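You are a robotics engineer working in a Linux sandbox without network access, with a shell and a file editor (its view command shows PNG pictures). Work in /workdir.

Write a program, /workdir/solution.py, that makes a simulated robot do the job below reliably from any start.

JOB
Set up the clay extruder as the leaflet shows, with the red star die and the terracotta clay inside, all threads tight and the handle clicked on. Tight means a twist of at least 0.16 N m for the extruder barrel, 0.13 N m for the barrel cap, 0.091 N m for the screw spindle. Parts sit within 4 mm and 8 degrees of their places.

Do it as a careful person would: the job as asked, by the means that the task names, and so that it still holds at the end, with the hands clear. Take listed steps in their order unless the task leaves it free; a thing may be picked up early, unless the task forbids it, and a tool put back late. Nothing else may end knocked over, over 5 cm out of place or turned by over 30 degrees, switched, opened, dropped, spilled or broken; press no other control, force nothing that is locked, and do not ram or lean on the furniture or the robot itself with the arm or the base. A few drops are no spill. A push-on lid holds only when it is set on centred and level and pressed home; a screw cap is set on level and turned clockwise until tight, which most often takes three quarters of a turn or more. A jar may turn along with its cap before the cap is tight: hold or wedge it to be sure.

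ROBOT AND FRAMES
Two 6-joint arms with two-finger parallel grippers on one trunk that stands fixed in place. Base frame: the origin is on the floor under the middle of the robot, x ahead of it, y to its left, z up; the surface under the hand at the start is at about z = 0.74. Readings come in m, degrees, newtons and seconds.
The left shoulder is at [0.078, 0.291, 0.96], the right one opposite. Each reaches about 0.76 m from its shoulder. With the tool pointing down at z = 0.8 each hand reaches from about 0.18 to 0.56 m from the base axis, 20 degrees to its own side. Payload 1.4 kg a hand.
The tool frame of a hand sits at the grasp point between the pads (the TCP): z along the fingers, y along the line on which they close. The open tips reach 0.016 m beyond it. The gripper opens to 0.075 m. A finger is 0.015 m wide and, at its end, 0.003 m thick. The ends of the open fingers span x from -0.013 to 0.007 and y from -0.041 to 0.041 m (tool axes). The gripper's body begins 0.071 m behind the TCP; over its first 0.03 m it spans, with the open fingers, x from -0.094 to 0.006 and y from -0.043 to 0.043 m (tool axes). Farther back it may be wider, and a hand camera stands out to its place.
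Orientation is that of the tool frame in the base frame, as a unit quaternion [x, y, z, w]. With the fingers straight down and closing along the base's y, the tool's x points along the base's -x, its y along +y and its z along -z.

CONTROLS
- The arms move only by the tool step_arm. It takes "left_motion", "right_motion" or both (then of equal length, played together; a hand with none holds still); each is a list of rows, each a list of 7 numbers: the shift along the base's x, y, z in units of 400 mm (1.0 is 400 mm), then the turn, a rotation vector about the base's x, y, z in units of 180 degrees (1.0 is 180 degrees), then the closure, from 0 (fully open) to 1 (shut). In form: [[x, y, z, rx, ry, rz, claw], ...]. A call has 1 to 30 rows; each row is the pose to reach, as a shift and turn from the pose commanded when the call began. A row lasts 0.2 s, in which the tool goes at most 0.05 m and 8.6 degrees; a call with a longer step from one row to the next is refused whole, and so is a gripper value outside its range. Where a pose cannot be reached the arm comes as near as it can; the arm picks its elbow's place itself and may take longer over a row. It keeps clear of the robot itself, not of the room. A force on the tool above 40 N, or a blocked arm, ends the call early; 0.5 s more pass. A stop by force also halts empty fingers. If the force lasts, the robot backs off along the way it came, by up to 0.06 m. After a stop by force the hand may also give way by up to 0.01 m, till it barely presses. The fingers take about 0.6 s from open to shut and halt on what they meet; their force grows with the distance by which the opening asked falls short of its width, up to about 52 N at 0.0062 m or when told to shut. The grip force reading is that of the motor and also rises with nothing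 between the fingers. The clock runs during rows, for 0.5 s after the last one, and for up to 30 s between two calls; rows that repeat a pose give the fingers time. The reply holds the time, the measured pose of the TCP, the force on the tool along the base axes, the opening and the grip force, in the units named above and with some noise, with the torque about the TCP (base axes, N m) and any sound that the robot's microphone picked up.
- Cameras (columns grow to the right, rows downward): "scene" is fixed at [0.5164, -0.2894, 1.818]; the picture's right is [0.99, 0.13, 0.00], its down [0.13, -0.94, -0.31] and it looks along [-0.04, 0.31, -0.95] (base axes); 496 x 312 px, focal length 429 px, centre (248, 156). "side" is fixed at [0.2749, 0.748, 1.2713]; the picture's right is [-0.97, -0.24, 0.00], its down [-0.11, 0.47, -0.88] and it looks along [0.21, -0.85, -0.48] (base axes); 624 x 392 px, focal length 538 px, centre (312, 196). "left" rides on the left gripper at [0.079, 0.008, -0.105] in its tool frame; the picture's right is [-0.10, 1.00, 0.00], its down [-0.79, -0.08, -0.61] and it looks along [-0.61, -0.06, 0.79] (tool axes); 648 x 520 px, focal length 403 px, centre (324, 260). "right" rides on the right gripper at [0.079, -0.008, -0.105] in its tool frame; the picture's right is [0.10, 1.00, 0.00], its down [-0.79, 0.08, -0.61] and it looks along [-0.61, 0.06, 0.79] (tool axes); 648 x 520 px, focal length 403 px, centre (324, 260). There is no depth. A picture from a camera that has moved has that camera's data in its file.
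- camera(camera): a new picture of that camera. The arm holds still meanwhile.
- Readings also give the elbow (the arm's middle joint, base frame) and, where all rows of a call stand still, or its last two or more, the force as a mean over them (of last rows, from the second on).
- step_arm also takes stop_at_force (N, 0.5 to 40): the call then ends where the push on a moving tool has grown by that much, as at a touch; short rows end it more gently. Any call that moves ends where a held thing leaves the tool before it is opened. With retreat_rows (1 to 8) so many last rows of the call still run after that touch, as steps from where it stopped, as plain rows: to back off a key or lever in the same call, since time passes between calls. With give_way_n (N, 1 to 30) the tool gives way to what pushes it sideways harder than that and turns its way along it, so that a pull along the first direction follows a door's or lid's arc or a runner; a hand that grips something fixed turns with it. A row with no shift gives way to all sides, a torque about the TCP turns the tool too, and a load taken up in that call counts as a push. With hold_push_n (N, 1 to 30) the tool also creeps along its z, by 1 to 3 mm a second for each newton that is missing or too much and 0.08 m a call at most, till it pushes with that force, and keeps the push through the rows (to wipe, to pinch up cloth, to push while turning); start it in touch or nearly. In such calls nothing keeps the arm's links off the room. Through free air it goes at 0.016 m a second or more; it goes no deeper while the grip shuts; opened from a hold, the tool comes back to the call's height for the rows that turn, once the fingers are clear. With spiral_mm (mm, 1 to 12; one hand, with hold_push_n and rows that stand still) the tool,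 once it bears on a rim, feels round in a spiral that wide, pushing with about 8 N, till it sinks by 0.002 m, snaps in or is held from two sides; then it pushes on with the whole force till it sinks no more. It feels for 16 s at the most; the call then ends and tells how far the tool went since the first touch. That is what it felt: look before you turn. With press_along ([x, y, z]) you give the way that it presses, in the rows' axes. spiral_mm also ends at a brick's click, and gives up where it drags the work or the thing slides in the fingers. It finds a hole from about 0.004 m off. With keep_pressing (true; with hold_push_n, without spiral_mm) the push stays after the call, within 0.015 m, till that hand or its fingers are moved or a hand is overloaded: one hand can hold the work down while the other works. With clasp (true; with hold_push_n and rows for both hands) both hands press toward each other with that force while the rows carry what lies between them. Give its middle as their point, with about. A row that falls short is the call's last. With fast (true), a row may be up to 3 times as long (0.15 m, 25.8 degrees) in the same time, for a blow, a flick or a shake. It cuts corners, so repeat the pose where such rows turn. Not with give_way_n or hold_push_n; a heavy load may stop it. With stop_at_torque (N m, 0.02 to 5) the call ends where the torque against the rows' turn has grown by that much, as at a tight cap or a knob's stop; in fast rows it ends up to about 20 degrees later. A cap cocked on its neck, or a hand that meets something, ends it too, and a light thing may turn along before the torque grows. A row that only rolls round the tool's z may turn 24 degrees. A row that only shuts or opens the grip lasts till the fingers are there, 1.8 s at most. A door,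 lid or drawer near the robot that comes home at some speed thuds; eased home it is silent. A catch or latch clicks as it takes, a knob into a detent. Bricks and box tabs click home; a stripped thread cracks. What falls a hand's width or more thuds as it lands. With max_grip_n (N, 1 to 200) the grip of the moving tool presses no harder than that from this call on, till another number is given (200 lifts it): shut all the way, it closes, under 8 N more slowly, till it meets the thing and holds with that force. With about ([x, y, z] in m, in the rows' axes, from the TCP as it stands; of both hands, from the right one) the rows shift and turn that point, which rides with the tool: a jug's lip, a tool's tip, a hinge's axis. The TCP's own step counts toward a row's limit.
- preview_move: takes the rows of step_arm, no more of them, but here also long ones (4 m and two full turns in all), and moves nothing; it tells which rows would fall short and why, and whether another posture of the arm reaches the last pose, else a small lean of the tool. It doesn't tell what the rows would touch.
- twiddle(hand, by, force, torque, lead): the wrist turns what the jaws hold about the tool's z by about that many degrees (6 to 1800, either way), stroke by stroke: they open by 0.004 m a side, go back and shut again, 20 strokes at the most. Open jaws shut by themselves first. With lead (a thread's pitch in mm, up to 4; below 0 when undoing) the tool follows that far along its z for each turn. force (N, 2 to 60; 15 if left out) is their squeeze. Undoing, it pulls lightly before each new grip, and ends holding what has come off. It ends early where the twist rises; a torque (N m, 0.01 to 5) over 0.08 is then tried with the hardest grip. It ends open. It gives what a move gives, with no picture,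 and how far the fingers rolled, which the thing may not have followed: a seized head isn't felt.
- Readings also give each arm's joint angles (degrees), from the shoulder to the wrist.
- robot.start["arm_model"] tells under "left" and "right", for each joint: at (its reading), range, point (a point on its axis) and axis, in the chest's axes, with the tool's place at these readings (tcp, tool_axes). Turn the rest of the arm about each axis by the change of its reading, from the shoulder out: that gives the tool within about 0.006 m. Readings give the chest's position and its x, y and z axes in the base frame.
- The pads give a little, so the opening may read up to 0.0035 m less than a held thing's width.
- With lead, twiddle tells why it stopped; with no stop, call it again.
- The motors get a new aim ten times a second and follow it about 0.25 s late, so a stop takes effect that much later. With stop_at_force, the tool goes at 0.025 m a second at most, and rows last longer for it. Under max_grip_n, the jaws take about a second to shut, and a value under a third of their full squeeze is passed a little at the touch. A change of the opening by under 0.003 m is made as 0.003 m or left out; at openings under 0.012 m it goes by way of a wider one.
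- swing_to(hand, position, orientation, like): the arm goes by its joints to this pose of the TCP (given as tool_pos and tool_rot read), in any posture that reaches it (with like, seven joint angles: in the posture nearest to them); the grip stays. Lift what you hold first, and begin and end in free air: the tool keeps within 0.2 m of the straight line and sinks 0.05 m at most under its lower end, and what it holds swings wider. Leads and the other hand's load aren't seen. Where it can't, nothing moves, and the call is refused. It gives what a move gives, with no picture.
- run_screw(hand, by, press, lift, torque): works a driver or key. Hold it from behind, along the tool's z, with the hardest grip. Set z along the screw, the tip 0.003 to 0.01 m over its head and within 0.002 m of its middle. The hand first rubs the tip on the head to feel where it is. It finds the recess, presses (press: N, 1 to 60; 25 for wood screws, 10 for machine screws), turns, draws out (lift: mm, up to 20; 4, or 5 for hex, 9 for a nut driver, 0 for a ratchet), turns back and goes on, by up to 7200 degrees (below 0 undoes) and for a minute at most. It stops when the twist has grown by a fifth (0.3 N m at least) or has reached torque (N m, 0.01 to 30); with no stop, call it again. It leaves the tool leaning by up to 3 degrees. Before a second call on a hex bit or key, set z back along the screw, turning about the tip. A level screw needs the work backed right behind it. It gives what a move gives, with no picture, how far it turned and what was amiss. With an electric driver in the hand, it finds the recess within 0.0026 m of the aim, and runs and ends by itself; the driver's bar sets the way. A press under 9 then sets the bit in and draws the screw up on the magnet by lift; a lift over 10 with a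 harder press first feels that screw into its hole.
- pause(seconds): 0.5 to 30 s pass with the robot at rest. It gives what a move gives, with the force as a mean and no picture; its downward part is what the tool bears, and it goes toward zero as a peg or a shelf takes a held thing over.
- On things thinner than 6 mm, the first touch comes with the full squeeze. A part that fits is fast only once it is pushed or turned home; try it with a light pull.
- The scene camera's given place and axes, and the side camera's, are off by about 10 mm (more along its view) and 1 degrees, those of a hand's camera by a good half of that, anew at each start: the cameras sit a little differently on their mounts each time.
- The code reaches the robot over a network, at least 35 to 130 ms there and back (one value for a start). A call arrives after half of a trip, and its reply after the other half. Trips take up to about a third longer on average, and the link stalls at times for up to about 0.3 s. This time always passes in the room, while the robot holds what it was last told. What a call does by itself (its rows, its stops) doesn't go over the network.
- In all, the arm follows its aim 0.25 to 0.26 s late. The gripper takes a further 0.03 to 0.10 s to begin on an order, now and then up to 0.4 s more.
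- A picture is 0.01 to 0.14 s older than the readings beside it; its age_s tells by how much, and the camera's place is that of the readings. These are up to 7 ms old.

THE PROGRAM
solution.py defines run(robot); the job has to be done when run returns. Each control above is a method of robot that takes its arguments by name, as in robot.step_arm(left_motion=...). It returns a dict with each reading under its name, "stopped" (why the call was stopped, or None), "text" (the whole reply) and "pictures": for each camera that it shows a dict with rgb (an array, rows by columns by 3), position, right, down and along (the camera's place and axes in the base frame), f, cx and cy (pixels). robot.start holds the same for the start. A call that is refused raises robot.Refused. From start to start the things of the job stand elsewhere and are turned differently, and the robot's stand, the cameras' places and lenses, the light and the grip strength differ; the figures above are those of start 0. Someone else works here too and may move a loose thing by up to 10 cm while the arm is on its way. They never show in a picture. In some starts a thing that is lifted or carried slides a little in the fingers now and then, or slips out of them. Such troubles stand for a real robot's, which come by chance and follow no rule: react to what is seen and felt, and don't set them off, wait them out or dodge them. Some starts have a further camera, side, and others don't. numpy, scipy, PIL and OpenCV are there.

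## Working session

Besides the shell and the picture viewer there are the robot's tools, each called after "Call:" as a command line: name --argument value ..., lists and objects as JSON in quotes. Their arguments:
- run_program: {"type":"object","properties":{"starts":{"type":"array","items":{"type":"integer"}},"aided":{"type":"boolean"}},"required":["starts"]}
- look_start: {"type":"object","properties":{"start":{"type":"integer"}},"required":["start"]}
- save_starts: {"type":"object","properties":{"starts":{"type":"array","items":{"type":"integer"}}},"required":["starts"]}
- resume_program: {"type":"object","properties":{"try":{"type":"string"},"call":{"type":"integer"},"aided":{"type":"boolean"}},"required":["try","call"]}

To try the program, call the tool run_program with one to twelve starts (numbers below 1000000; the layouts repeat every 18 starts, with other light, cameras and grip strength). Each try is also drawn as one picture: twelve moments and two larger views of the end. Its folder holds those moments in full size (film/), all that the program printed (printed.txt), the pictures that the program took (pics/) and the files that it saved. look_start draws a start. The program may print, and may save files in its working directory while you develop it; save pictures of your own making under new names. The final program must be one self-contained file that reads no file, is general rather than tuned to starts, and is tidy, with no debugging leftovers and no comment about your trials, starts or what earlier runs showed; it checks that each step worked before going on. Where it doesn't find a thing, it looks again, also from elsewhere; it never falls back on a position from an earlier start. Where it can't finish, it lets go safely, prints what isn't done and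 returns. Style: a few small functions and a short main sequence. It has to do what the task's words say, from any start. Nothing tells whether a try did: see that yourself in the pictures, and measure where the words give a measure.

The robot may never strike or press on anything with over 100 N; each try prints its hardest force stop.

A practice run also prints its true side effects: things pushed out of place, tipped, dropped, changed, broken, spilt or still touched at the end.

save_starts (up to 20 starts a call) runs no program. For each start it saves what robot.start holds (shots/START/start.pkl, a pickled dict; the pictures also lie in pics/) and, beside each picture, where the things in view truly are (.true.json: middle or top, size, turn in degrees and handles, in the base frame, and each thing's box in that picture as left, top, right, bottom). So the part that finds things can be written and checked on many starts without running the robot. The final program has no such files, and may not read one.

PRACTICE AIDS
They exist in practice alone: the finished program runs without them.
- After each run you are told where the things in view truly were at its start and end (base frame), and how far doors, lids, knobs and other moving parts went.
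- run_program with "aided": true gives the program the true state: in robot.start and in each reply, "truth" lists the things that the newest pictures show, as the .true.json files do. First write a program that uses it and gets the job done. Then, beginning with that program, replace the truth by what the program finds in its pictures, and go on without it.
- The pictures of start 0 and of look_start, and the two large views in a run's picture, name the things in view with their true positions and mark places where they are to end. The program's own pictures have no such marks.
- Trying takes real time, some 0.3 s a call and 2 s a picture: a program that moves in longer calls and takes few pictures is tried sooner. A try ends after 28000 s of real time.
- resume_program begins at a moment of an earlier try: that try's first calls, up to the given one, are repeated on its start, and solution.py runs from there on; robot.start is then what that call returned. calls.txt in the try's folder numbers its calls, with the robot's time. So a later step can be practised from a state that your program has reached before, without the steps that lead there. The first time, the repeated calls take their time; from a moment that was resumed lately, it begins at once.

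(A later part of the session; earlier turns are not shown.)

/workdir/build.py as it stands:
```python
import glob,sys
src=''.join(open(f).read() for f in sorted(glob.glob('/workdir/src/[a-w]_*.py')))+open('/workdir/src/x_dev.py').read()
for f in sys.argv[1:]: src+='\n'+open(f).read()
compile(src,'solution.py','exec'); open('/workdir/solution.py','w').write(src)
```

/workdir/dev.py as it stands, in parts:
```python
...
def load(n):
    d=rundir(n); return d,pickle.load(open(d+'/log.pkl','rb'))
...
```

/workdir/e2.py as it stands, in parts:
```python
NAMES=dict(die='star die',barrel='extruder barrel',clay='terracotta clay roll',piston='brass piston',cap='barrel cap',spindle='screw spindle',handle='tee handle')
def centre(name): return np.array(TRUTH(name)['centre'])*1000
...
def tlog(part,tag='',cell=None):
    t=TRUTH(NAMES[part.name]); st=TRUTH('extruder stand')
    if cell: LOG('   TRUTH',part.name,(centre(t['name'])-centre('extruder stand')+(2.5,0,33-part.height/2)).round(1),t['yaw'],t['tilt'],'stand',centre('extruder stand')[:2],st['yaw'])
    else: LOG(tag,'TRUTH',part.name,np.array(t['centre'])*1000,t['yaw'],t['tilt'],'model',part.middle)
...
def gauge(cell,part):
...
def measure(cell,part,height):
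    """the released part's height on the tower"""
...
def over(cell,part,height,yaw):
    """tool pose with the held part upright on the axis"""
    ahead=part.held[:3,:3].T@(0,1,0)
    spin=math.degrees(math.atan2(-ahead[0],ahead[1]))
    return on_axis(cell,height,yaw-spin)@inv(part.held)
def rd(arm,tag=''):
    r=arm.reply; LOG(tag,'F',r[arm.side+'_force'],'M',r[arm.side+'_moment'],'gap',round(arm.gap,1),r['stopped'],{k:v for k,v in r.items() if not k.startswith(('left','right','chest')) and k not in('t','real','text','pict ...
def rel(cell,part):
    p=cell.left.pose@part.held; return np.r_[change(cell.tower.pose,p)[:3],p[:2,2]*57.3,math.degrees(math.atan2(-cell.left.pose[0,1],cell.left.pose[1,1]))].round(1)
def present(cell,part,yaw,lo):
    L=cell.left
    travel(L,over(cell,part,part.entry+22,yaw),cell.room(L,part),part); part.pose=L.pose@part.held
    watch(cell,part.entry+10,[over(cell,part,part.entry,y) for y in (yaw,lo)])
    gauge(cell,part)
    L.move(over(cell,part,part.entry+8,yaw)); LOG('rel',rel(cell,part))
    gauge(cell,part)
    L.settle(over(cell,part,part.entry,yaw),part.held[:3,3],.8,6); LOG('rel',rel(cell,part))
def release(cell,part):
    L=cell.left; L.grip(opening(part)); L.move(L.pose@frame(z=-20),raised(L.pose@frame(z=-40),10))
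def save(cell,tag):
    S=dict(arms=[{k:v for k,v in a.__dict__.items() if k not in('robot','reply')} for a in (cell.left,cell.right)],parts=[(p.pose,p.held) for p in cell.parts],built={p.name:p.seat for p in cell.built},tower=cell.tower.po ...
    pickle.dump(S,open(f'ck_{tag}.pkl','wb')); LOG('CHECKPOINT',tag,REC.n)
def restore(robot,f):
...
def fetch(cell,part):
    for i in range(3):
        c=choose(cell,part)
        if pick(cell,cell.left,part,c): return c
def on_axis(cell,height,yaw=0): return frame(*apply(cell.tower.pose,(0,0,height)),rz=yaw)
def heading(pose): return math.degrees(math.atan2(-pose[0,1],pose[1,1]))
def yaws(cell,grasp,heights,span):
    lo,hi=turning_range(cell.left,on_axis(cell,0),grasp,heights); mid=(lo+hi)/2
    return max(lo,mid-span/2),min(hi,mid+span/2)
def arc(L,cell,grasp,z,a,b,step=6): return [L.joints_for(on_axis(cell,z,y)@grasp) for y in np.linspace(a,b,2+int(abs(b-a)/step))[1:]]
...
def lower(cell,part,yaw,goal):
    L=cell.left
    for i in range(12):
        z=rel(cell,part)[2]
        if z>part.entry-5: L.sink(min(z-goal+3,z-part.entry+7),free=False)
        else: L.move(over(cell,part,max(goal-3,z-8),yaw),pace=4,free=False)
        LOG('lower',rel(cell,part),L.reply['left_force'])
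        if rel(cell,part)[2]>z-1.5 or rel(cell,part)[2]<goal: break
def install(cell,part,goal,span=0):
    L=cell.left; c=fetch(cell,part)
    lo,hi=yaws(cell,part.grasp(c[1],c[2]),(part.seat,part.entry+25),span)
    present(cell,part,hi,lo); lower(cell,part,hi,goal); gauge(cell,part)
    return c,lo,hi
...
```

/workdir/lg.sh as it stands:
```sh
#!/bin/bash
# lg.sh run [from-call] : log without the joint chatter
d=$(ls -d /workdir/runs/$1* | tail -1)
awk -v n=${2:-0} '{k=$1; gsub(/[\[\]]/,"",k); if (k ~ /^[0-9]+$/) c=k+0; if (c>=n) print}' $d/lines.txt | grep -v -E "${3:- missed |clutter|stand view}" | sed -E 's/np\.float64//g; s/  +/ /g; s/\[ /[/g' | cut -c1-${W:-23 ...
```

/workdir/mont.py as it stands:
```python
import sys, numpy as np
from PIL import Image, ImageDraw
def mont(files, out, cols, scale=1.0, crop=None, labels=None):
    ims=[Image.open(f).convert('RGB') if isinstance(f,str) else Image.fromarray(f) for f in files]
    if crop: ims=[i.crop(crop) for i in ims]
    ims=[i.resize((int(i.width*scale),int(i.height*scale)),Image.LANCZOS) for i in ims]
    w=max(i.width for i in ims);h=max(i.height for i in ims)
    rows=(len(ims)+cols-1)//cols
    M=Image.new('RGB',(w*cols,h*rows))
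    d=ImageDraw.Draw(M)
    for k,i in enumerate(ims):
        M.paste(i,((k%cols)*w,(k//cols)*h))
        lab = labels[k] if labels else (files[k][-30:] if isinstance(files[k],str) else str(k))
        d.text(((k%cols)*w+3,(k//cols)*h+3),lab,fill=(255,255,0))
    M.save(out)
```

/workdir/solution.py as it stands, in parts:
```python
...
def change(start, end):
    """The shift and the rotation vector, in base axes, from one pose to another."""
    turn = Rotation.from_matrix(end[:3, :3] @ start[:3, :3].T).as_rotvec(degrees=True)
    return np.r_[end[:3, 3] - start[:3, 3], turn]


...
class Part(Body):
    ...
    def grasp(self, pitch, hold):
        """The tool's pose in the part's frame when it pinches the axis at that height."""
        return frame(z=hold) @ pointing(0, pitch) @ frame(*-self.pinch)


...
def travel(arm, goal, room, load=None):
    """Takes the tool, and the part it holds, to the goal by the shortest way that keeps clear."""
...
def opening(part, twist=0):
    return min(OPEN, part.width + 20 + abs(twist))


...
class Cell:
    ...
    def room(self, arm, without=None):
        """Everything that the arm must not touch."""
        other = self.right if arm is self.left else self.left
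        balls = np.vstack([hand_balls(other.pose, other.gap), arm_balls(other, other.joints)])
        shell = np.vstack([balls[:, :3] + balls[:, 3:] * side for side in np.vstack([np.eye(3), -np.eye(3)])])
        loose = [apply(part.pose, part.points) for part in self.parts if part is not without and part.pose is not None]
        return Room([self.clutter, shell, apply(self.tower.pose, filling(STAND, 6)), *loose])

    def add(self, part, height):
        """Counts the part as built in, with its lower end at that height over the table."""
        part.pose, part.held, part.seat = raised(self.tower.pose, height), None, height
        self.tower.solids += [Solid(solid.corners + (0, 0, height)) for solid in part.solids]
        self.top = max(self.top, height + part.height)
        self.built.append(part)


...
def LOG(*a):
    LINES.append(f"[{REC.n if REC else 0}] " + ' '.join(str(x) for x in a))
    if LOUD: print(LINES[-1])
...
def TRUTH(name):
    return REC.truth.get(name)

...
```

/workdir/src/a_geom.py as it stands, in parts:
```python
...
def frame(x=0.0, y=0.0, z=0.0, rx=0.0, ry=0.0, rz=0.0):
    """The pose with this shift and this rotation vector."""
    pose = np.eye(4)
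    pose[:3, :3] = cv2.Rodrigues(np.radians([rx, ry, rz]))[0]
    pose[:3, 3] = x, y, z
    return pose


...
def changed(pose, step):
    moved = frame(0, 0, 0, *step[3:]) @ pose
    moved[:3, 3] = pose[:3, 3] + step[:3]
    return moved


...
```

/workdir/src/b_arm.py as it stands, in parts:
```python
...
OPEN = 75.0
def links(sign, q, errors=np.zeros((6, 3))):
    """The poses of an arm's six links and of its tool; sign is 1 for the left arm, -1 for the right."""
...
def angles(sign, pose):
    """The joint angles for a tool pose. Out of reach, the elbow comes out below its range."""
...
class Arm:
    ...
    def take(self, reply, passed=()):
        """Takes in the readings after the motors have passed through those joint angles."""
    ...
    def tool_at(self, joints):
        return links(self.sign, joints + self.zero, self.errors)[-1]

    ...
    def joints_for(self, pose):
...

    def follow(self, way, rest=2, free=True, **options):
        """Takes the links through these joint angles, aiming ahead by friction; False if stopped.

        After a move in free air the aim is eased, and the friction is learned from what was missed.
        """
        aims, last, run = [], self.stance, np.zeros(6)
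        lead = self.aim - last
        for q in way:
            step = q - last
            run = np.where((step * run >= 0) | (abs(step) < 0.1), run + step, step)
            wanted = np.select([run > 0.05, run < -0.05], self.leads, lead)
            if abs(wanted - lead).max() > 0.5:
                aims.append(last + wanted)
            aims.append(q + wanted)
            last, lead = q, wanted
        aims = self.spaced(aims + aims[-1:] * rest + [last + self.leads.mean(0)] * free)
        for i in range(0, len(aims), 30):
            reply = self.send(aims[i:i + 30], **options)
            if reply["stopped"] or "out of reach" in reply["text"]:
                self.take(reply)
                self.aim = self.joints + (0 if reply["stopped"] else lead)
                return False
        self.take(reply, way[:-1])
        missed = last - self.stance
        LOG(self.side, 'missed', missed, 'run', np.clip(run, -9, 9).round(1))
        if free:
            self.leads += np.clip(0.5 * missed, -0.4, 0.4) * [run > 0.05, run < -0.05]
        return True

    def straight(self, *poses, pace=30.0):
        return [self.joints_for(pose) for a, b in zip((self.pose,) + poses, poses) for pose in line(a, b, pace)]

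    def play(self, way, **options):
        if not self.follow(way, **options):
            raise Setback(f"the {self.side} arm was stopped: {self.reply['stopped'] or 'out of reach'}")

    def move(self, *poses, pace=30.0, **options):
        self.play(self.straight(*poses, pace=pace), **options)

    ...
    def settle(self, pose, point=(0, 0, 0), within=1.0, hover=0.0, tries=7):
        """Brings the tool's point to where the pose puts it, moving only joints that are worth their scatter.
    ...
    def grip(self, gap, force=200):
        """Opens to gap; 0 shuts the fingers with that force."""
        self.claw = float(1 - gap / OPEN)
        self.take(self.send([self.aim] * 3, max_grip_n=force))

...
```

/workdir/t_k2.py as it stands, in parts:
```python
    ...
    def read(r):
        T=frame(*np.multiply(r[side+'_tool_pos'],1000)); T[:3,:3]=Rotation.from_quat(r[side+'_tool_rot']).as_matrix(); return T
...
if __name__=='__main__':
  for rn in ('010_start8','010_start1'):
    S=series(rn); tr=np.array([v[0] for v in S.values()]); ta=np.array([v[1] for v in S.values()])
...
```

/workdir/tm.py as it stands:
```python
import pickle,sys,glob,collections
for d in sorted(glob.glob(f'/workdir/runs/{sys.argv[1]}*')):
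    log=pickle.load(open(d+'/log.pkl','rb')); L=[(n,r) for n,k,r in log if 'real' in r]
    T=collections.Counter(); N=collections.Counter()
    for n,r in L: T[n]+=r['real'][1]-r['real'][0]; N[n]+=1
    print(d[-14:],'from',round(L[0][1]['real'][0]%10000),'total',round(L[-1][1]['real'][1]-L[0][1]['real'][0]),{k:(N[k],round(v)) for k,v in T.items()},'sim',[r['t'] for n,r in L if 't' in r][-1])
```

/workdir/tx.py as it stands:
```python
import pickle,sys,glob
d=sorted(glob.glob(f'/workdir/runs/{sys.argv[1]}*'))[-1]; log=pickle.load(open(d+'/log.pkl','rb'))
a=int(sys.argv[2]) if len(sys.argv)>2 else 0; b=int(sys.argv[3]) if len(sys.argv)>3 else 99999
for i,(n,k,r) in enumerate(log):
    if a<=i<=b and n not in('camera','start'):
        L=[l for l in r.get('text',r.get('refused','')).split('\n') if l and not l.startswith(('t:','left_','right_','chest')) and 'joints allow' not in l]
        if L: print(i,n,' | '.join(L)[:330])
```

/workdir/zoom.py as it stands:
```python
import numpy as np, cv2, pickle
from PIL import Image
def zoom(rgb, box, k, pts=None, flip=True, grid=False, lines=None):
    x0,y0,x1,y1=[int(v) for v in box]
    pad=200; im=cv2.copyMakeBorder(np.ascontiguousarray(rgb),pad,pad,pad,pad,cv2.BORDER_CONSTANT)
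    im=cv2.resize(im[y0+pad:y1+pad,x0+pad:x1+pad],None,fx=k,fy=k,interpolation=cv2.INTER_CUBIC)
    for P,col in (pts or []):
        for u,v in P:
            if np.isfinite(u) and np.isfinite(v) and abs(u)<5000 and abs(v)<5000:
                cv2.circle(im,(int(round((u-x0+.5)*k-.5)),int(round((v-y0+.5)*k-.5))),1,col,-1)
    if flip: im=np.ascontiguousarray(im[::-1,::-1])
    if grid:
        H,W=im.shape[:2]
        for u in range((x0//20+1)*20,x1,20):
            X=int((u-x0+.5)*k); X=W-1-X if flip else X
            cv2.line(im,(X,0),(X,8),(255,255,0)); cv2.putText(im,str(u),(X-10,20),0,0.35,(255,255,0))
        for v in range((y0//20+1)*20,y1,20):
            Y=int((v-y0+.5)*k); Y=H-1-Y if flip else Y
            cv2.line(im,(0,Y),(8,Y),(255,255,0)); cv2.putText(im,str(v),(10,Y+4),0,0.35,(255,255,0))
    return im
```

View /workdir/start0/pics/000_side.png

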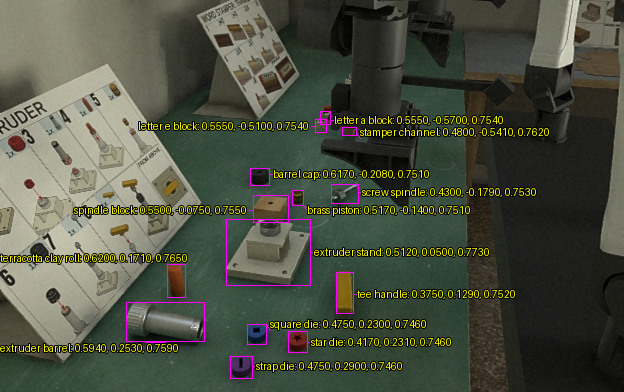

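```bash
cd /workdir; ./lg.sh 019_start8 60 'missed|settle|clutter' | grep -E "stroke|tighten|first|measure" | cut -c1-200; python3 tx.py 019_start8 285 291
```

```text
[62] measure [1. 0.89 0.95 0.87] tower [0.8 -0.5 2.3 -0. ] part [-0.7 -0. 60.1 -0.1 -0.2 0. ]
[85] first [1.4 -1.5 61. -0.7 0.4 -35.2]
[88] measure [0.9 0.91 0.95 0.83] tower [0.4 -0.9 0.6 -0.1] part [-0.5 0.1 61.3 0.5 0.2 -0. ]
[95] stroke 45.0 35.7 [0.1 -0.1 1.1] gap 28.9 28.7 F [-6.0, 1.9, 0.6] Mz -0.16 True z 62.5 136.0 0 stand [463. 300.] -90.0
[103] tighten 17.0 19.4 [3.4 2.3 2.1] F [1.7, -2.1, 2.0] M [-0.11, -0.07, 0.17] 129.0 stand [463. 300.] -90.0
[104] tighten 14.0 16.6 [3.2 1.8 0.9] F [-2.3, -2.1, 10.1] M [-0.29, 0.3, 0.15] 126.0 stand [463. 300.] -90.0
[105] tighten 11.0 13.5 [3.4 1.7 0.8] F [-3.5, -2.8, 9.7] M [-0.17, 0.09, 0.19] 123.0 stand [463. 300.] -90.0
[106] tighten 8.0 10.1 [3.6 1.8 0.9] F [-4.2, -2.0, 10.9] M [-0.14, 0.1, 0.16] 119.0 stand [463. 300.] -90.0
[107] tighten 5.0 6.8 [3.5 1.7 0.9] F [-4.0, -2.6, 9.9] M [-0.03, 0.31, 0.15] 116.0 stand [463. 300.] -90.0
[108] tighten 2.0 3.8 [3.6 1.3 1. ] F [-3.2, -2.7, 9.9] M [-0.02, 0.1, 0.17] 113.0 stand [463. 300.] -90.0
[109] tighten -1.0 0.7 [3.6 1.1 0.9] F [-4.1, -2.1, 8.4] M [0.0, 0.17, 0.13] 108.0 stand [463. 300.] -90.0
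[110] tighten -4.0 -2.2 [3.6 0.9 0.9] F [-2.6, -1.6, 8.0] M [-0.02, 0.4, 0.14] 106.0 stand [463. 300.] -90.0
[111] tighten -7.0 -4.9 [3.2 0.3 0.7] F [-2.1, -1.1, 6.5] M [-0.09, 0.29, 0.14] 103.0 stand [463. 300.] -90.0
[112] tighten -10.0 -8.2 [3.1 0. 0.8] F [-5.6, -2.2, 3.3] M [-0.04, 0.29, 0.11] 100.0 stand [463. 300.] -90.0
[113] tighten -13.0 -11.3 [3.4 -0.2 0.8] F [-6.2, -1.4, 3.2] M [-0.08, 0.11, 0.12] 97.0 stand [463. 300.] -90.0
[114] tighten -16.0 -14.0 [3.5 -0.2 1. ] F [-8.1, -2.3, 2.6] M [-0.01, 0.19, 0.16] 94.0 stand [463. 300.] -90.0
[115] tighten -19.0 -17.7 [3.5 -0.3 0.8] F [-8.6, -2.8, 3.8] M [-0.02, -0.12, 0.17] 90.0 stand [463. 300.] -90.0
[122] stroke 45.0 -42.8 [0.6 0.3 2.2] gap 28.9 28.6 F [-6.5, -4.0, 1.3] Mz 0.13 False z 61.5 1.0 0 stand [463. 300.] -90.0
[129] stroke 45.0 -42.7 [0.4 0.5 2.4] gap 28.9 28.7 F [-4.9, -4.2, 0.0] Mz 0.16 False z 61.5 -88.0 0 stand [463. 300.] -90.0
[136] stroke 45.0 -43.0 [1.6 -0.8 4.5] gap 28.7 28.6 F [-6.4, -2.5, 2.9] Mz 0.13 False z 60.5 -178.0 0 stand [463. 300.] -90.0
[141] stroke 45.0 -42.6 [0.5 -0.7 1.4] gap 28.6 28.7 F [-4.6, -4.5, 1.7] Mz 0.13 False z 60.5 93.0 0 stand [463. 300.] -90.0
[144] measure [0.91 1. 0.99 0.82] tower [0.8 -0.4 -0.9 0. ] part [-0.1 -0.2 58.6 0.3 0.1 -0. ]
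[151] stroke 45.0 -42.9 [0.5 -1. 3.6] gap 28.7 28.7 F [-6.3, -3.2, 3.6] Mz 0.15 False z 59.5 4.0 0 stand [463. 300.] -90.0
[158] stroke 45.0 -42.5 [0.3 -0.6 1.2] gap 28.7 28.6 F [-5.3, -1.8, 2.6] Mz 0.12 False z 59.5 -84.0 0 stand [463. 300.] -90.0
[163] stroke 45.0 -42.4 [-0.8 -0.8 0.4] gap 28.7 28.7 F [-5.8, -2.2, 2.4] Mz 0.17 False z 58.5 -173.0 0 stand [463. 300.] -90.0
[168] stroke 45.0 -42.6 [-1.1 -0.5 0. ] gap 28.9 28.9 F [-7.1, -2.9, 4.0] Mz 0.13 False z 58.5 97.0 0 stand [463. 300.] -90.0
[175] stroke 45.0 -42.4 [-1.4 -0.2 -1.2] gap 28.9 28.9 F [-4.5, -2.1, 1.7] Mz 0.15 False z 57.5 7.0 0 stand [463. 300.] -90.0
[178] measure [0.92 0.95 0.95 0.85] tower [0.3 -0.6 -0.3 -0.1] part [-0.3 -0.1 56.1 0.5 0.2 0. ]
[184] stroke 45.0 -41.6 [-2.3 0.3 -2. ] gap 29.2 29.1 F [2.9, -0.1, 0.6] Mz -0.15 True z 57.5 -79.0 0 stand [463. 300.] -90.0
[192] tighten 17.0 16.8 [5.3 2.9 4. ] F [-7.1, 0.1, 7.4] M [0.12, 0.09, 0.17] -80.0 stand [463. 300.] -90.0
[193] tighten 14.0 12.0 [6.2 3.6 3.6] F [-6.8, -2.1, 11.5] M [-0.24, 0.06, 0.13] -88.0 stand [463. 300.] -90.0
[194] tighten 11.0 11.1 [7. 3.3 4.3] F [-9.9, -2.1, 8.8] M [0.19, 0.02, 0.21] -90.0 stand [463. 300.] -90.0
[195] tighten 8.0 5.8 [7.4 2.7 4.2] F [-6.4, -1.1, 11.4] M [-0.29, 0.14, 0.17] -96.0 stand [463. 300.] -90.0
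[196] tighten 5.0 4.4 [7.5 2.5 4.4] F [-5.8, -2.5, 11.9] M [0.27, 0.27, 0.17] -97.0 stand [463. 300.] -90.0
[197] tighten 2.0 -0.7 [7.4 1.7 4.2] F [-8.3, -0.9, 11.1] M [-0.24, 0.03, 0.16] -102.0 stand [463. 300.] -90.0
[198] tighten -1.0 -2.0 [7.4 1.5 4.2] F [-7.5, -0.9, 9.7] M [0.32, 0.14, 0.18] -104.0 stand [463. 300.] -90.0
[199] tighten -4.0 -6.9 [7.2 0.6 4.4] F [-6.0, -0.5, 8.9] M [-0.3, 0.31, 0.14] -109.0 stand [463. 300.] -90.0
[200] tighten -7.0 -8.2 [7.3 0.7 4.4] F [-5.8, -1.6, 7.6] M [0.36, 0.15, 0.18] -110.0 stand [463. 300.] -90.0
[201] tighten -10.0 -12.6 [6.9 -1.2 4.1] F [-8.2, -0.6, 5.8] M [-0.37, 0.36, 0.11] -114.0 stand [463. 300.] -90.0
[202] tighten -13.0 -15.9 [6.5 -1.3 3.8] F [-3.7, -0.4, 8.0] M [-0.39, 0.4, 0.12] -118.0 stand [463. 300.] -90.0
[203] tighten -16.0 -18.6 [6.1 -1.5 3.7] F [-4.1, 0.2, 7.2] M [-0.41, 0.39, 0.16] -120.0 stand [463. 300.] -90.0
[204] tighten -19.0 -21.5 [6. -1.9 3.5] F [-7.9, -1.8, 5.5] M [-0.3, 0.3, 0.2] -123.0 stand [463. 300.] -90.0
[212] stroke 45.0 15.0 [-0.6 0.9 0.9] gap 28.6 28.7 F [-3.1, 1.7, -0.1] Mz -0.41 True z 56.5 -147.0 0 stand [463. 301.] -91.0
[219] tighten 17.0 18.3 [0.2 2.7 -3. ] F [-4.9, -3.9, 6.5] M [-0.16, -0.1, 0.68] -147.0 stand [463. 301.] -91.0
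[223] measure [0.84 0. 0.91 0.8 ] tower [0.5 2.2 -0.6 -0.8] part [-0.1 -0.3 55.2 0. -0.1 -0. ]
291 step_arm left hand out of reach, approached as far as the arm can: row 6 (row 6: the arm would meet the other arm; short by 0.03 m and 5.0 degrees)
```

```bash
cd /workdir; python3 - <<'E'
import re
s=open('src/b_arm.py').read()
s=s.replace('''    def follow(self, way, rest=2, free=True, **options):
        """Takes the links through these joint angles, aiming ahead by friction; False if stopped.

        After a move in free air the aim is eased, and the friction is learned from what was missed.
        """
        aims, last, run = [], self.stance, np.zeros(6)
''','''    def follow(self, way, rest=2, free=True, gap=None, **options):
        """Takes the links through these joint angles, aiming ahead by friction; False if stopped.

        With gap the fingers go there first. After a move in free air the aim is eased, and the
        friction is learned from what was missed.
        """
        aims, last, run = [], self.stance, np.zeros(6)
        if gap is not None:
            aims, self.claw = [self.aim], float(1 - gap / OPEN)
''')
s=s.replace('''    def straight(self,''','''    def rest_here(self):
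        """Makes the present pose the commanded one; after a stop the command is not known."""
        self.aim = self.joints
        self.take(self.robot.swing_to(hand=self.side, position=self.reply[self.side + "_tool_pos"],
                                      orientation=self.reply[self.side + "_tool_rot"],
                                      like=self.reply[self.side + "_joint angles"]))

    def straight(self,''')
open('src/b_arm.py','w').write(s)
E
cat > m4.py <<'E'
def slog(cell,part,tag,g,z):
    L=cell.left; r=L.reply; h=heading(L.pose); t=TRUTH(NAMES[part.name]); st=TRUTH('extruder stand')
    LOG(tag,'t',r['t'],round(h,1),change(on_axis(cell,z,h)@g,L.pose)[:3].round(1),'gap',round(L.gap,1),'F',r['left_force'],'Mz',r['left_moment'][2],bool(r['stopped']),'z',round(t['centre'][2]*1000-740-part.height/2,1),t['yaw'],t['tilt'],'stand',centre('extruder stand')[:2],st['yaw'])
def stroke2(cell,part,g,z,force,limit,span=100,press=4):
    L=cell.left; lo,hi=yaws(cell,g,(z,),span)
    L.play(arc(L,cell,g,z,heading(L.pose),hi,8),rest=1,gap=opening(part)+5); slog(cell,part,'  back',g,z)
    L.settle(on_axis(cell,z,hi)@g,part.pinch,2,tries=3)
    L.follow([L.joints_for(on_axis(cell,z-press,hi-4)@g)],rest=1,free=False,gap=0,max_grip_n=force); slog(cell,part,'  probe',g,z)
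    if L.reply['left_moment'][2]>limit: return True,0
    ok=L.follow(arc(L,cell,g,z-press,hi-4,lo,7.5),rest=1,free=False,stop_at_torque=.25); slog(cell,part,'stroke',g,z); h=heading(L.pose)
    if not ok:
        L.grip(opening(part)+5); slog(cell,part,'  open',g,z); L.rest_here(); slog(cell,part,'  rest',g,z)
    return False,hi-h
def screw2(cell,part,c,lo,hi,pitch,hold,count,force,limit):
    L=cell.left; z=rel(cell,part)[2]
    L.follow(arc(L,cell,inv(on_axis(cell,0))@over(cell,part,0,0),z-5,hi,lo),rest=1,free=False); LOG('first',rel(cell,part)); rd(L); tlog(part,cell=cell)
    L.grip(opening(part)+5); z=measure(cell,part,rel(cell,part)[2]); g=part.grasp(pitch,hold)
    L.move(on_axis(cell,z,heading(L.pose))@g)
    for k in range(count):
        save(cell,f'{part.name}{k}')
        tight,turned=stroke2(cell,part,g,z,force,limit); z-=turned/360*2
        if tight: break
        if k%4==3: L.grip(opening(part)+5); z=measure(cell,part,z)
    release(cell,part); cell.add(part,measure(cell,part,z)); save(cell,part.name)
def park(cell):
    R=cell.right; travel(R,R.tool_at(R.home),cell.room(R))
def press_handle(cell,part):
    L=cell.left; c=fetch(cell,part)
    lo,hi=yaws(cell,part.grasp(c[1],c[2]),(part.seat,part.entry+25),0)
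    present(cell,part,hi,lo); save(cell,'handle_over'); lower(cell,part,hi,part.seat); gauge(cell,part)
    z=rel(cell,part)[2]
    for d in range(6,50,4):
        L.follow([L.joints_for(over(cell,part,z-d,hi))],rest=1,free=False); LOG('press',d,rel(cell,part)); rd(L); tlog(part,cell=cell)
        if 'click' in L.reply['text'] or L.reply['left_force'][2]>33: break
    L.move(over(cell,part,rel(cell,part)[2],hi),free=False); release(cell,part); measure(cell,part,part.seat)
def main(robot):
    cell=restore(robot,'/workdir/runs/019_start8/ck_piston.pkl'); L,R=cell.left,cell.right
    die,barrel,clay,piston,cap,spindle,handle=cell.parts
    park(cell)
    screw2(cell,cap,*install(cell,cap,138,70),40,12,24,45,.4); park(cell)
    spindle.entry=cell.top
    screw2(cell,spindle,*install(cell,spindle,spindle.entry-15,70),45,59,50,30,.36); park(cell)
    handle.entry=cell.top; handle.seat=cell.top-12
    press_handle(cell,handle)
E
python3 build.py e2.py m4.py; grep -n "RESUME = " solution.py
```

```text
787:RESUME = None
```

Call:
resume_program --try "019_start8" --call 289 --aided true

```text
start 8: the program ran to its end; ended at 844 s after 99 calls; force stops 0; side effects: none; picture: runs/020_start8/film.png
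truly, at the start (base frame, m): star die middle [0.629, 0.277, 0.746], turned -128.0 degrees; terracotta clay roll middle [0.346, 0.474, 0.765], turned 73.0 degrees; brass piston middle [0.476, 0.454, 0.751], turned -164.0 degrees; extruder barrel middle [0.286, 0.316, 0.759], turned -114.0 degrees; barrel cap middle [0.448, 0.073, 0.751], turned 119.0 degrees; screw spindle middle [0.588, 0.167, 0.753], turned -178.0 degrees; tee handle middle [0.615, 0.101, 0.752], turned 150.0 degrees; stamper channel middle [0.43, -0.291, 0.762], turned -86.0 degrees; stamper cradle middle [0.445, -0.5, 0.755], turned -90.0 degrees; letter a block middle [0.505, -0.32, 0.754], turned 86.0 degrees; letter e block middle [0.505, -0.26, 0.754], turned -90.0 degrees; square die middle [0.425, 0.48, 0.746], turned -70.0 degrees; extruder stand middle [0.462, 0.3, 0.773], turned -90.0 degrees; strap die middle [0.425, 0.54, 0.746], turned -70.0 degrees; spindle block middle [0.5, 0.175, 0.755], turned -90.0 degrees
truly, at the end (base frame, m): star die middle [0.451, 0.309, 0.808], turned -55.0 degrees; terracotta clay roll middle [0.452, 0.309, 0.84], turned -19.0 degrees; brass piston middle [0.451, 0.309, 0.876], turned -114.0 degrees; extruder barrel middle [0.451, 0.31, 0.844], turned -167.0 degrees; barrel cap middle [0.451, 0.31, 0.893], turned -96.0 degrees; screw spindle middle [0.588, 0.167, 0.753], turned -178.0 degrees; tee handle middle [0.615, 0.101, 0.752], turned 150.0 degrees; extruder stand middle [0.453, 0.309, 0.773], turned -111.0 degrees; spindle block middle [0.5, 0.175, 0.755], turned -90.0 degrees; square die middle [0.425, 0.48, 0.746], turned -70.0 degrees; stamper channel middle [0.43, -0.291, 0.762], turned -86.0 degrees; stamper cradle middle [0.445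, -0.5, 0.755], turned -90.0 degrees; strap die middle [0.425, 0.54, 0.746], turned -70.0 degrees; letter a block middle [0.505, -0.32, 0.754], turned 86.0 degrees; letter e block middle [0.505, -0.26, 0.754], turned -90.0 degrees; extruder leaflet middle [0.791, 0.292, 0.873], turned -85.0 degrees
Traceback (most recent call last):
  File "solution.py", line 815, in run
    try: main(REC)
         ~~~~^^^^^
  File "solution.py", line 1050, in main
    screw2(cell,spindle,*install(cell,spindle,spindle.entry-15,70),45,59,50,30,.36); park(cell)
                         ~~~~~~~^^^^^^^^^^^^^^^^^^^^^^^^^^^^^^^^^^
  File "solution.py", line 992, in install
    L=cell.left; c=fetch(cell,part)
                   ~~~~~^^^^^^^^^^^
  File "solution.py", line 955, in fetch
    c=choose(cell,part)
  File "solution.py", line 920, in choose
    return max(out,key=lambda o:o[0])[1]
           ~~~^^^^^^^^^^^^^^^^^^^^^^^
ValueError: max() iterable argument is empty
```

```bash
cd /workdir; ./lg.sh 020 0 ' missed |settle' | cut -c1-210; python3 tx.py 020; python3 tm.py 020
```

```text
[1] choices 118
[1] pick cap left 1.0 25 12 0
[4] pregrasp fit [(0.9741379310344828)] [-3. -8.51 -0.24 -0. 0. -1.29]
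[5] miss [2.68 -3.25 -4.33 -1.85 -0.89 0.38]
[6] miss [3.47 -1.98 3.58 -1.26 -1.25 0.34]
[13] miss [-1.16 0.5 -2.48 -2.09 -1.52 4.72]
[14] gap 37.6 42.7 [-4.9 2.52 -3.43 -1.45 -0.95 4.76]
[14] held vs nominal [-0.34 4.69 -3.45 3.53 0.43 3.6 ]
[16] held fit [(0.9797979797979798)] [1.05 -0.22 -0.39 0.23 -0.18 -0.21] gap 37.6
[16] TRUTH cap [447. 77. 799.] 116.0 1 model [446.07 68.4 798.74]
[17] watch [120. 74. 40. 400.]
[20] gauge [0.93 0.82 0.79 0.89] held change [-0. 0.1 -0.2 0.1 0.1 -0.1] tower [-0.8 1.5 1.1 -0.4] rel [-1.3 1.4 166.9 2.8 -1.3 35.2]
[20] TRUTH cap [-0.5 1. 170. ] -77.0 3 stand [463. 301.] -91.0
[21] rel [-2.2 -0.4 153.5 2.5 -0.7 34.8]
[23] gauge [0.94 0.77 0.89 0.86] held change [0. 0.2 0.4 -0.1 -0.3 0. ] tower [0.4 -0.3 -0.6 0.5] rel [-2.6 0.2 153.7 2.3 -1. 34.8]
[23] TRUTH cap [-2.5 0. 156. ] -77.0 3 stand [463. 301.] -91.0
[30] rel [2.1 0.5 157.7 -0.6 -1.2 35.2]
[31] lower [0.5 -0.1 144.8 1.6 -1.1 35.3] [-10.0, 1.4, 2.1]
[32] lower [0.7 2.5 146. -0.5 -0.3 34.5] [6.9, -1.7, 3.4]
[34] gauge [0.98 0.78 0.86 0.83] held change [-0. -0.5 -0.4 0.1 0.3 -0.1] tower [1. 1.9 0.3 0.3] rel [-0.2 0.1 146. -0.4 -0.1 34.5]
[34] TRUTH cap [0.5 0. 148. ] -75.0 0 stand [463. 301.] -91.0
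[35] first [-0.7 -2.5 144.6 0.5 0.2 -34.9]
[35] F [-7.5, -3.4, -1.5] M [0.18, 0.11, 0.13] gap 37.1 None {}
[35] TRUTH cap [0.5 0. 148. ] -144.0 0 stand [463. 301.] -91.0
[38] measure [0.96 0.86 0.94 0.84] tower [-0.6 -3. 0.9 -0.3] part [-0.2 0.2 145.1 -0.1 0. -0. ]
[38] TRUTH cap [0.5 0. 148. ] -144.0 0 stand [463. 301.] -91.0
[39] CHECKPOINT cap0 39
[40] back t 686.3 49.5 [1.6 -2.8 2.1] gap 63.9 F [3.9, -1.6, 0.3] Mz -0.07 False z 148.0 -144.0 0 stand [463. 301.] -91.0
[44] probe t 693.5 45.7 [-3.3 1. 2.6] gap 37.9 F [4.5, -5.1, 5.1] Mz 0.15 False z 148.0 -149.0 0 stand [463. 301.] -91.0
[45] stroke t 697.8 -48.7 [-2.8 3.5 1.5] gap 37.7 F [-7.7, -3.8, 0.5] Mz 0.14 False z 147.0 118.0 0 stand [463. 301.] -91.0
[45] CHECKPOINT cap1 45
[46] back t 702.3 49.5 [0.8 -0.9 4.7] gap 63.8 F [1.4, -0.2, 1.5] Mz -0.07 False z 147.0 118.0 0 stand [463. 301.] -91.0
[50] probe t 709.2 45.6 [-2.8 1.2 2.9] gap 37.2 F [4.1, -4.5, 5.1] Mz 0.13 False z 147.0 113.0 0 stand [463. 301.] -91.0
[51] stroke t 713.1 -49.1 [-2.3 3.4 2.4] gap 37.2 F [-8.3, -4.1, 0.5] Mz 0.1 False z 147.0 19.0 0 stand [463. 301.] -91.0
[51] CHECKPOINT cap2 51
[52] back t 717.7 49.2 [0.4 -0.8 7.5] gap 64.3 F [-0.8, 0.2, -0.1] Mz -0.1 False z 147.0 19.0 0 stand [463. 301.] -91.0
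[55] probe t 723.0 45.5 [-1.9 2.2 1.1] gap 37.7 F [3.8, -4.4, 4.4] Mz 0.13 False z 146.0 13.0 0 stand [463. 301.] -91.0
[56] stroke t 726.8 -48.7 [-2.1 2.6 0.5] gap 37.7 F [-5.7, -3.5, -0.6] Mz 0.1 False z 146.0 -81.0 0 stand [463. 301.] -91.0
[56] CHECKPOINT cap3 56
[57] back t 731.3 49.3 [-0.1 -0.8 7.7] gap 63.8 F [-0.2, 0.3, 1.2] Mz -0.1 False z 146.0 -81.0 0 stand [463. 301.] -91.0
[59] probe t 735.1 46.1 [-2.3 1.9 -1.2] gap 37.7 F [3.6, -4.5, 4.2] Mz 0.16 False z 146.0 -87.0 0 stand [463. 301.] -91.0
[60] stroke t 739.4 -48.7 [-2.2 2.8 -1.8] gap 37.7 F [-5.6, -3.9, -0.4] Mz 0.13 False z 145.0 178.0 0 stand [463. 301.] -91.0
[63] measure [0.97 0.97 0.93 0.83] tower [-0.4 0.6 0.2 -0.3] part [-0.2 -0. 142.9 -0.3 -0.3 0. ]
[63] TRUTH cap [0.5 0. 145. ] 178.0 0 stand [463. 301.] -91.0
[63] CHECKPOINT cap4 63
[64] back t 746.3 49.4 [-0.5 -0.9 6.6] gap 63.8 F [-0.4, 0.9, 0.7] Mz -0.1 False z 145.0 178.0 0 stand [463. 301.] -91.0
[66] probe t 750.2 46.3 [-0.8 1.9 -1.8] gap 38.1 F [4.8, -4.6, 2.5] Mz 0.18 False z 145.0 172.0 0 stand [463. 301.] -91.0
[67] stroke t 754.1 -48.7 [-1.3 1.1 -2.5] gap 38.1 F [-4.0, -3.0, -0.3] Mz 0.15 False z 145.0 77.0 0 stand [463. 301.] -91.0
[67] CHECKPOINT cap5 67
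[68] back t 758.7 49.3 [-1. -0.4 6.6] gap 63.9 F [0.1, -0.6, 1.3] Mz -0.13 False z 145.0 77.0 0 stand [463. 301.] -91.0
[70] probe t 762.7 46.5 [-1.5 1.3 -0.1] gap 37.9 F [3.6, -3.9, 3.4] Mz 0.17 False z 145.0 71.0 0 stand [463. 301.] -91.0
[71] stroke t 766.8 -48.4 [-1.7 1.6 -1.1] gap 37.9 F [-4.8, -3.6, -0.5] Mz 0.16 False z 144.0 -23.0 0 stand [463. 301.] -91.0
[71] CHECKPOINT cap6 71
[72] back t 771.3 49.5 [-1. -0.8 4. ] gap 63.9 F [-3.3, 1.5, 0.1] Mz -0.11 False z 144.0 -23.0 0 stand [463. 301.] -91.0
[75] probe t 776.8 46.5 [-1.2 1.7 -0.1] gap 36.9 F [3.7, -3.4, 4.7] Mz 0.14 False z 144.0 -28.0 0 stand [463. 301.] -91.0
[76] stroke t 781.1 -48.1 [-1.6 1.4 -0.9] gap 36.9 F [-4.9, -4.0, 0.7] Mz 0.14 False z 144.0 -122.0 0 stand [463. 301.] -91.0
[76] CHECKPOINT cap7 76
[77] back t 785.9 49.5 [-0.5 -1.1 1.9] gap 63.9 F [-2.8, 0.8, 0.2] Mz -0.11 False z 144.0 -122.0 0 stand [463. 301.] -91.0
[78] probe t 787.9 45.9 [-1.8 1.7 2.3] gap 37.6 F [3.6, -4.3, 5.3] Mz 0.15 False z 144.0 -126.0 0 stand [463. 301.] -91.0
[79] stroke t 791.8 -47.8 [-1.8 1.8 1.1] gap 37.6 F [-5.2, -4.3, 1.8] Mz 0.14 False z 143.0 141.0 0 stand [463. 301.] -91.0
[82] measure [0.98 0.96 0.94 0.86] tower [-0.2 0.1 -0.1 -0.2] part [-0.1 0.1 140.7 -0.2 -0.1 0. ]
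[82] TRUTH cap [0.5 0. 143. ] 140.0 0 stand [463. 301.] -91.0
[82] CHECKPOINT cap8 82
[83] back t 798.6 49.6 [-1. 0.2 1.6] gap 63.6 F [-0.8, -0.3, 0.0] Mz -0.09 False z 143.0 140.0 0 stand [463. 301.] -91.0
[84] probe t 800.9 46.0 [-1.3 1.5 1.6] gap 38.1 F [4.8, -4.8, 4.1] Mz 0.15 False z 143.0 137.0 0 stand [463. 301.] -91.0
[85] stroke t 804.8 -47.7 [-1.6 1.5 0.4] gap 38.1 F [-4.9, -3.2, 0.3] Mz 0.17 False z 143.0 43.0 0 stand [463. 301.] -91.0
[85] CHECKPOINT cap9 85
[86] back t 809.5 49.9 [-1.6 -0.5 0.2] gap 63.9 F [-4.3, 2.2, -1.9] Mz -0.11 False z 143.0 41.0 0 stand [463. 301.] -91.0
[87] probe t 811.8 46.0 [-2. 0.7 0.5] gap 37.6 F [3.3, -4.2, 3.7] Mz 0.15 False z 143.0 37.0 0 stand [463. 301.] -91.0
[88] stroke t 815.7 -47.7 [-2.2 2.1 -0.6] gap 37.6 F [-5.4, -4.3, -0.2] Mz 0.24 False z 142.0 -57.0 0 stand [463. 301.] -91.0
[88] CHECKPOINT cap10 88
[89] back t 820.4 49.7 [-0. 0.5 -0. ] gap 63.6 F [-1.0, -0.2, 0.6] Mz -0.07 False z 142.0 -57.0 0 stand [463. 301.] -91.0
[90] probe t 822.6 46.2 [-1.2 2.1 0.3] gap 36.9 F [5.2, -4.2, 4.9] Mz 0.25 False z 142.0 -61.0 0 stand [463. 301.] -91.0
[91] stroke t 826.5 -48.3 [-0.5 -1.8 -0.4] gap 36.0 F [-6.8, -5.3, -0.5] Mz 0.25 False z 142.0 -97.0 0 stand [453. 309.] -111.0
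[91] CHECKPOINT cap11 91
[92] back t 831.0 50.1 [-1.4 1.8 0.8] gap 63.9 F [-1.5, 0.0, -0.7] Mz -0.04 False z 142.0 -96.0 0 stand [453. 309.] -111.0
[94] probe t 834.9 48.8 [-11.6 8.4 -0.8] gap 37.7 F [1.8, -3.9, 5.5] Mz 0.55 False z 142.0 -97.0 0 stand [453. 309.] -111.0
[98] measure [0.15 0.01 0.29 0.3 ] tower [1. -1. 1.2 -0.2] part [-0.4 -0.8 137.1 0.4 -0.2 -0. ]
[98] TRUTH cap [0.5 1. 142. ] -96.0 0 stand [453. 309.] -111.0
[98] CHECKPOINT cap 98
[99] choices 0
[99] Traceback (most recent call last):
 File "solution.py", line 815, in run
 try: main(REC)
 ~~~~^^^^^
 File "solution.py", line 1050, in main
 screw2(cell,spindle,*install(cell,spindle,spindle.entry-15,70),45,59,50,30,.36); park(cell)
 ~~~~~~~^^^^^^^^^^^^^^^^^^^^^^^^^^^^^^^^^^
 File "solution.py", line 992, in install
 L=cell.left; c=fetch(cell,part)
 ~~~~~^^^^^^^^^^^
 File "solution.py", line 955, in fetch
 c=choose(cell,part)
 File "solution.py", line 920, in choose
 return max(out,key=lambda o:o[0])[1]
 ~~~^^^^^^^^^^^^^^^^^^^^^^^
ValueError: max() iterable argument is empty

uns/020_start8 from 1938 total 379 {'step_arm': (83, 328), 'camera': (16, 17)} sim 843.6
```

View /workdir/runs/020_start8/film.png

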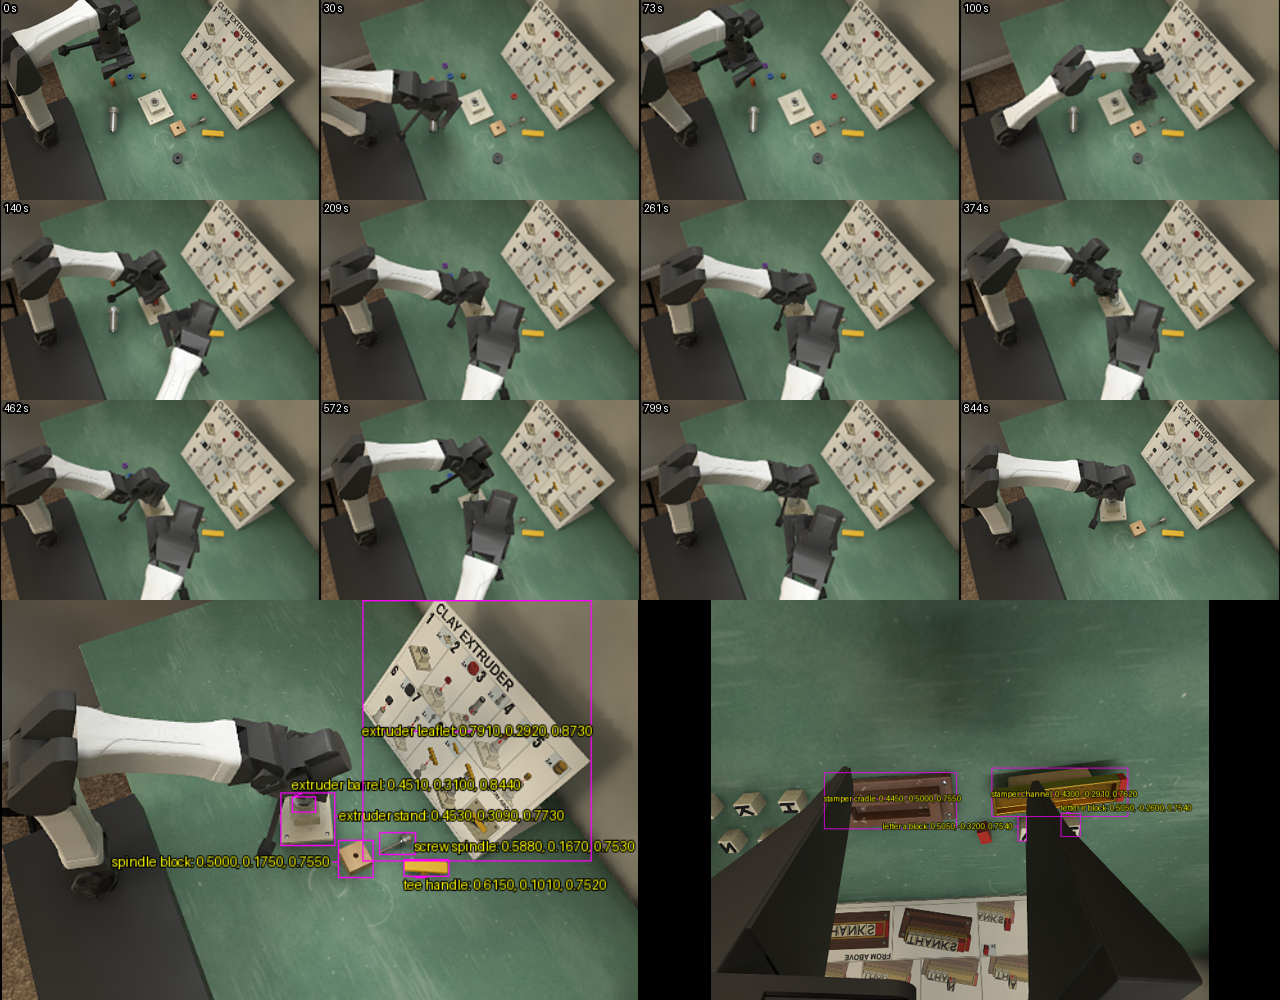

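```bash
cd /workdir; cat > t_K.py <<'E'
from dev import *
def data(run,side='left'):
    d,log=load(run); sign=1 if side=='left' else -1
    def pose(r):
        p=frame(*np.multiply(r[side+'_tool_pos'],1000)); p[:3,:3]=Rotation.from_quat(r[side+'_tool_rot']).as_matrix(); return p
    cmd=links(sign,np.delete(log[0][2][side+'_joint angles'],2))[-1]; out=[]
    for i,(n,k,r) in enumerate(log):
        if n=='step_arm' and side+'_motion' in k and 'refused' not in r:
            if r['stopped'] or 'out of reach' in r['text']: break
            cmd=changed(cmd,np.array(k[side+'_motion'][-1][:6])*[400,400,400,180,180,180])
            q=angles(sign,pose(r)); a=angles(sign,cmd); P=links(sign,q)[-1]
            J=np.transpose([change(P,links(sign,q+s*.01)[-1])*100 for s in np.eye(6)]); J[:3]*=57.3/1000
            out.append((i,a-q,J.T@np.r_[r[side+'_force'],r[side+'_moment']],q))
    return out
for run,side in (('019_start8','left'),('019_start8','right'),('019_start26','left'),('010_start1','left'),('012_start1','left')):
    D=data(run,side); e=np.array([d[1] for d in D]); t=np.array([d[2] for d in D])
    print(run,side,len(D))
    for j in range(6):
        A=np.c_[e[:,j],np.ones(len(e))]; c=np.linalg.lstsq(A,t[:,j],rcond=None)[0]; print('  J',j+1,c.round(3),'res',(A@c-t[:,j]).std().round(3),'range',e[:,j].min().round(2),e[:,j].max().round(2))
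E
python3 t_K.py
```

```text
019_start8 left 48
  J 1 [-0.48 -0.01] res 0.328 range -0.61 0.42
  J 2 [-0.44  0.19] res 0.498 range -1.34 1.67
  J 3 [-0.61  0.31] res 0.634 range -1.12 1.1
  J 4 [0.04 0.24] res 0.472 range -0.82 1.39
  J 5 [ 0.2  -0.01] res 0.19 range -0.32 0.81
  J 6 [-0.05  0.01] res 0.102 range -1.15 0.58
019_start8 right 11
  J 1 [ 0.03 -0.12] res 0.384 range -0.67 0.56
  J 2 [ 0.17 -0.13] res 0.989 range -1.17 1.32
  J 3 [-0.6  -0.43] res 1.494 range -1.7 1.16
  J 4 [-0.18 -0.23] res 1.362 range -0.99 1.18
  J 5 [-0.34  0.04] res 0.142 range -0.26 0.36
  J 6 [0.09 0.  ] res 0.124 range -0.29 0.32
019_start26 left 10
  J 1 [-0.52  0.15] res 0.161 range -0.49 0.32
  J 2 [ 0.49 -0.09] res 0.329 range -0.36 0.51
  J 3 [-0.95 -0.16] res 0.631 range -0.72 1.05
  J 4 [ 0.35 -0.01] res 0.525 range -0.44 0.29
  J 5 [-0.33 -0.  ] res 0.086 range -0.16 0.72
  J 6 [-0.19 -0.02] res 0.066 range -0.38 0.6
010_start1 left 63
  J 1 [-0.91  0.04] res 0.231 range -0.77 0.78
  J 2 [0.56 0.3 ] res 0.91 range -2.23 1.84
  J 3 [-2.23 -0.15] res 1.385 range -2.18 1.26
  J 4 [-0.99  0.12] res 1.513 range -3.51 2.54
  J 5 [ 0.16 -0.01] res 0.118 range -1.24 1.15
  J 6 [-0.16  0.  ] res 0.043 range -1.54 1.14
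012_start1 left 13
  J 1 [-0.59  0.05] res 0.22 range -0.42 0.83
  J 2 [0.16 0.25] res 0.317 range -0.41 3.05
  J 3 [-0.18  0.31] res 0.814 range -5.24 0.42
  J 4 [0.24 0.17] res 0.586 range -0.23 4.93
  J 5 [-0.06 -0.01] res 0.147 range -0.52 0.29
  J 6 [-0.16  0.01] res 0.034 range -0.32 0.87
```

```bash
cd /workdir; cat > t_K.py <<'E'
from dev import *
import matplotlib; matplotlib.use('Agg'); import matplotlib.pyplot as plt
def data(run,side='left'):
    d,log=load(run); sign=1 if side=='left' else -1
    def pose(r):
        p=frame(*np.multiply(r[side+'_tool_pos'],1000)); p[:3,:3]=Rotation.from_quat(r[side+'_tool_rot']).as_matrix(); return p
    cmd=links(sign,np.delete(log[0][2][side+'_joint angles'],2))[-1]; out=[]
    if run.startswith('020'): cmd=links(sign,pickle.load(open('runs/019_start8/ck_piston.pkl','rb'))['arms'][0]['aim'])[-1]
    for i,(n,k,r) in enumerate(log):
        if n=='step_arm' and side+'_motion' in k and 'refused' not in r:
            if r['stopped'] or 'out of reach' in r['text']: break
            m=k[side+'_motion']
            cmd=changed(cmd,np.array(m[-1][:6])*[400,400,400,180,180,180])
            q=angles(sign,pose(r)); a=angles(sign,cmd); P=links(sign,q)[-1]
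            J=np.transpose([change(P,links(sign,q+s*.01)[-1])*100 for s in np.eye(6)]); J[:3]*=57.3/1000
            out.append((i,a-q,J.T@np.r_[r[side+'_force'],r[side+'_moment']],len(m)>1 and m[-1]==m[-2] and np.any(m[-1][:6])))
    return out
fig,ax=plt.subplots(2,3,figsize=(14,8))
for run in ('019_start8','020_start8','017_start8','018_start8','016_start8'):
    try: D=data(run)
    except Exception as e: print(run,e); continue
    e=np.array([d[1] for d in D]); t=np.array([d[2] for d in D]); ne=np.array([d[3] for d in D],bool)
    for j in range(6): ax.flat[j].plot(e[ne,j],t[ne,j],'o'); ax.flat[j].plot(e[~ne,j],t[~ne,j],'k.',ms=2); ax.flat[j].grid(True)
plt.tight_layout(); plt.savefig('v/a.png',dpi=80)
E
python3 t_K.py 2>&1 | tail -3
```

```text
    import matplotlib; matplotlib.use('Agg'); import matplotlib.pyplot as plt
    ^^^^^^^^^^^^^^^^^
ModuleNotFoundError: No module named 'matplotlib'
```

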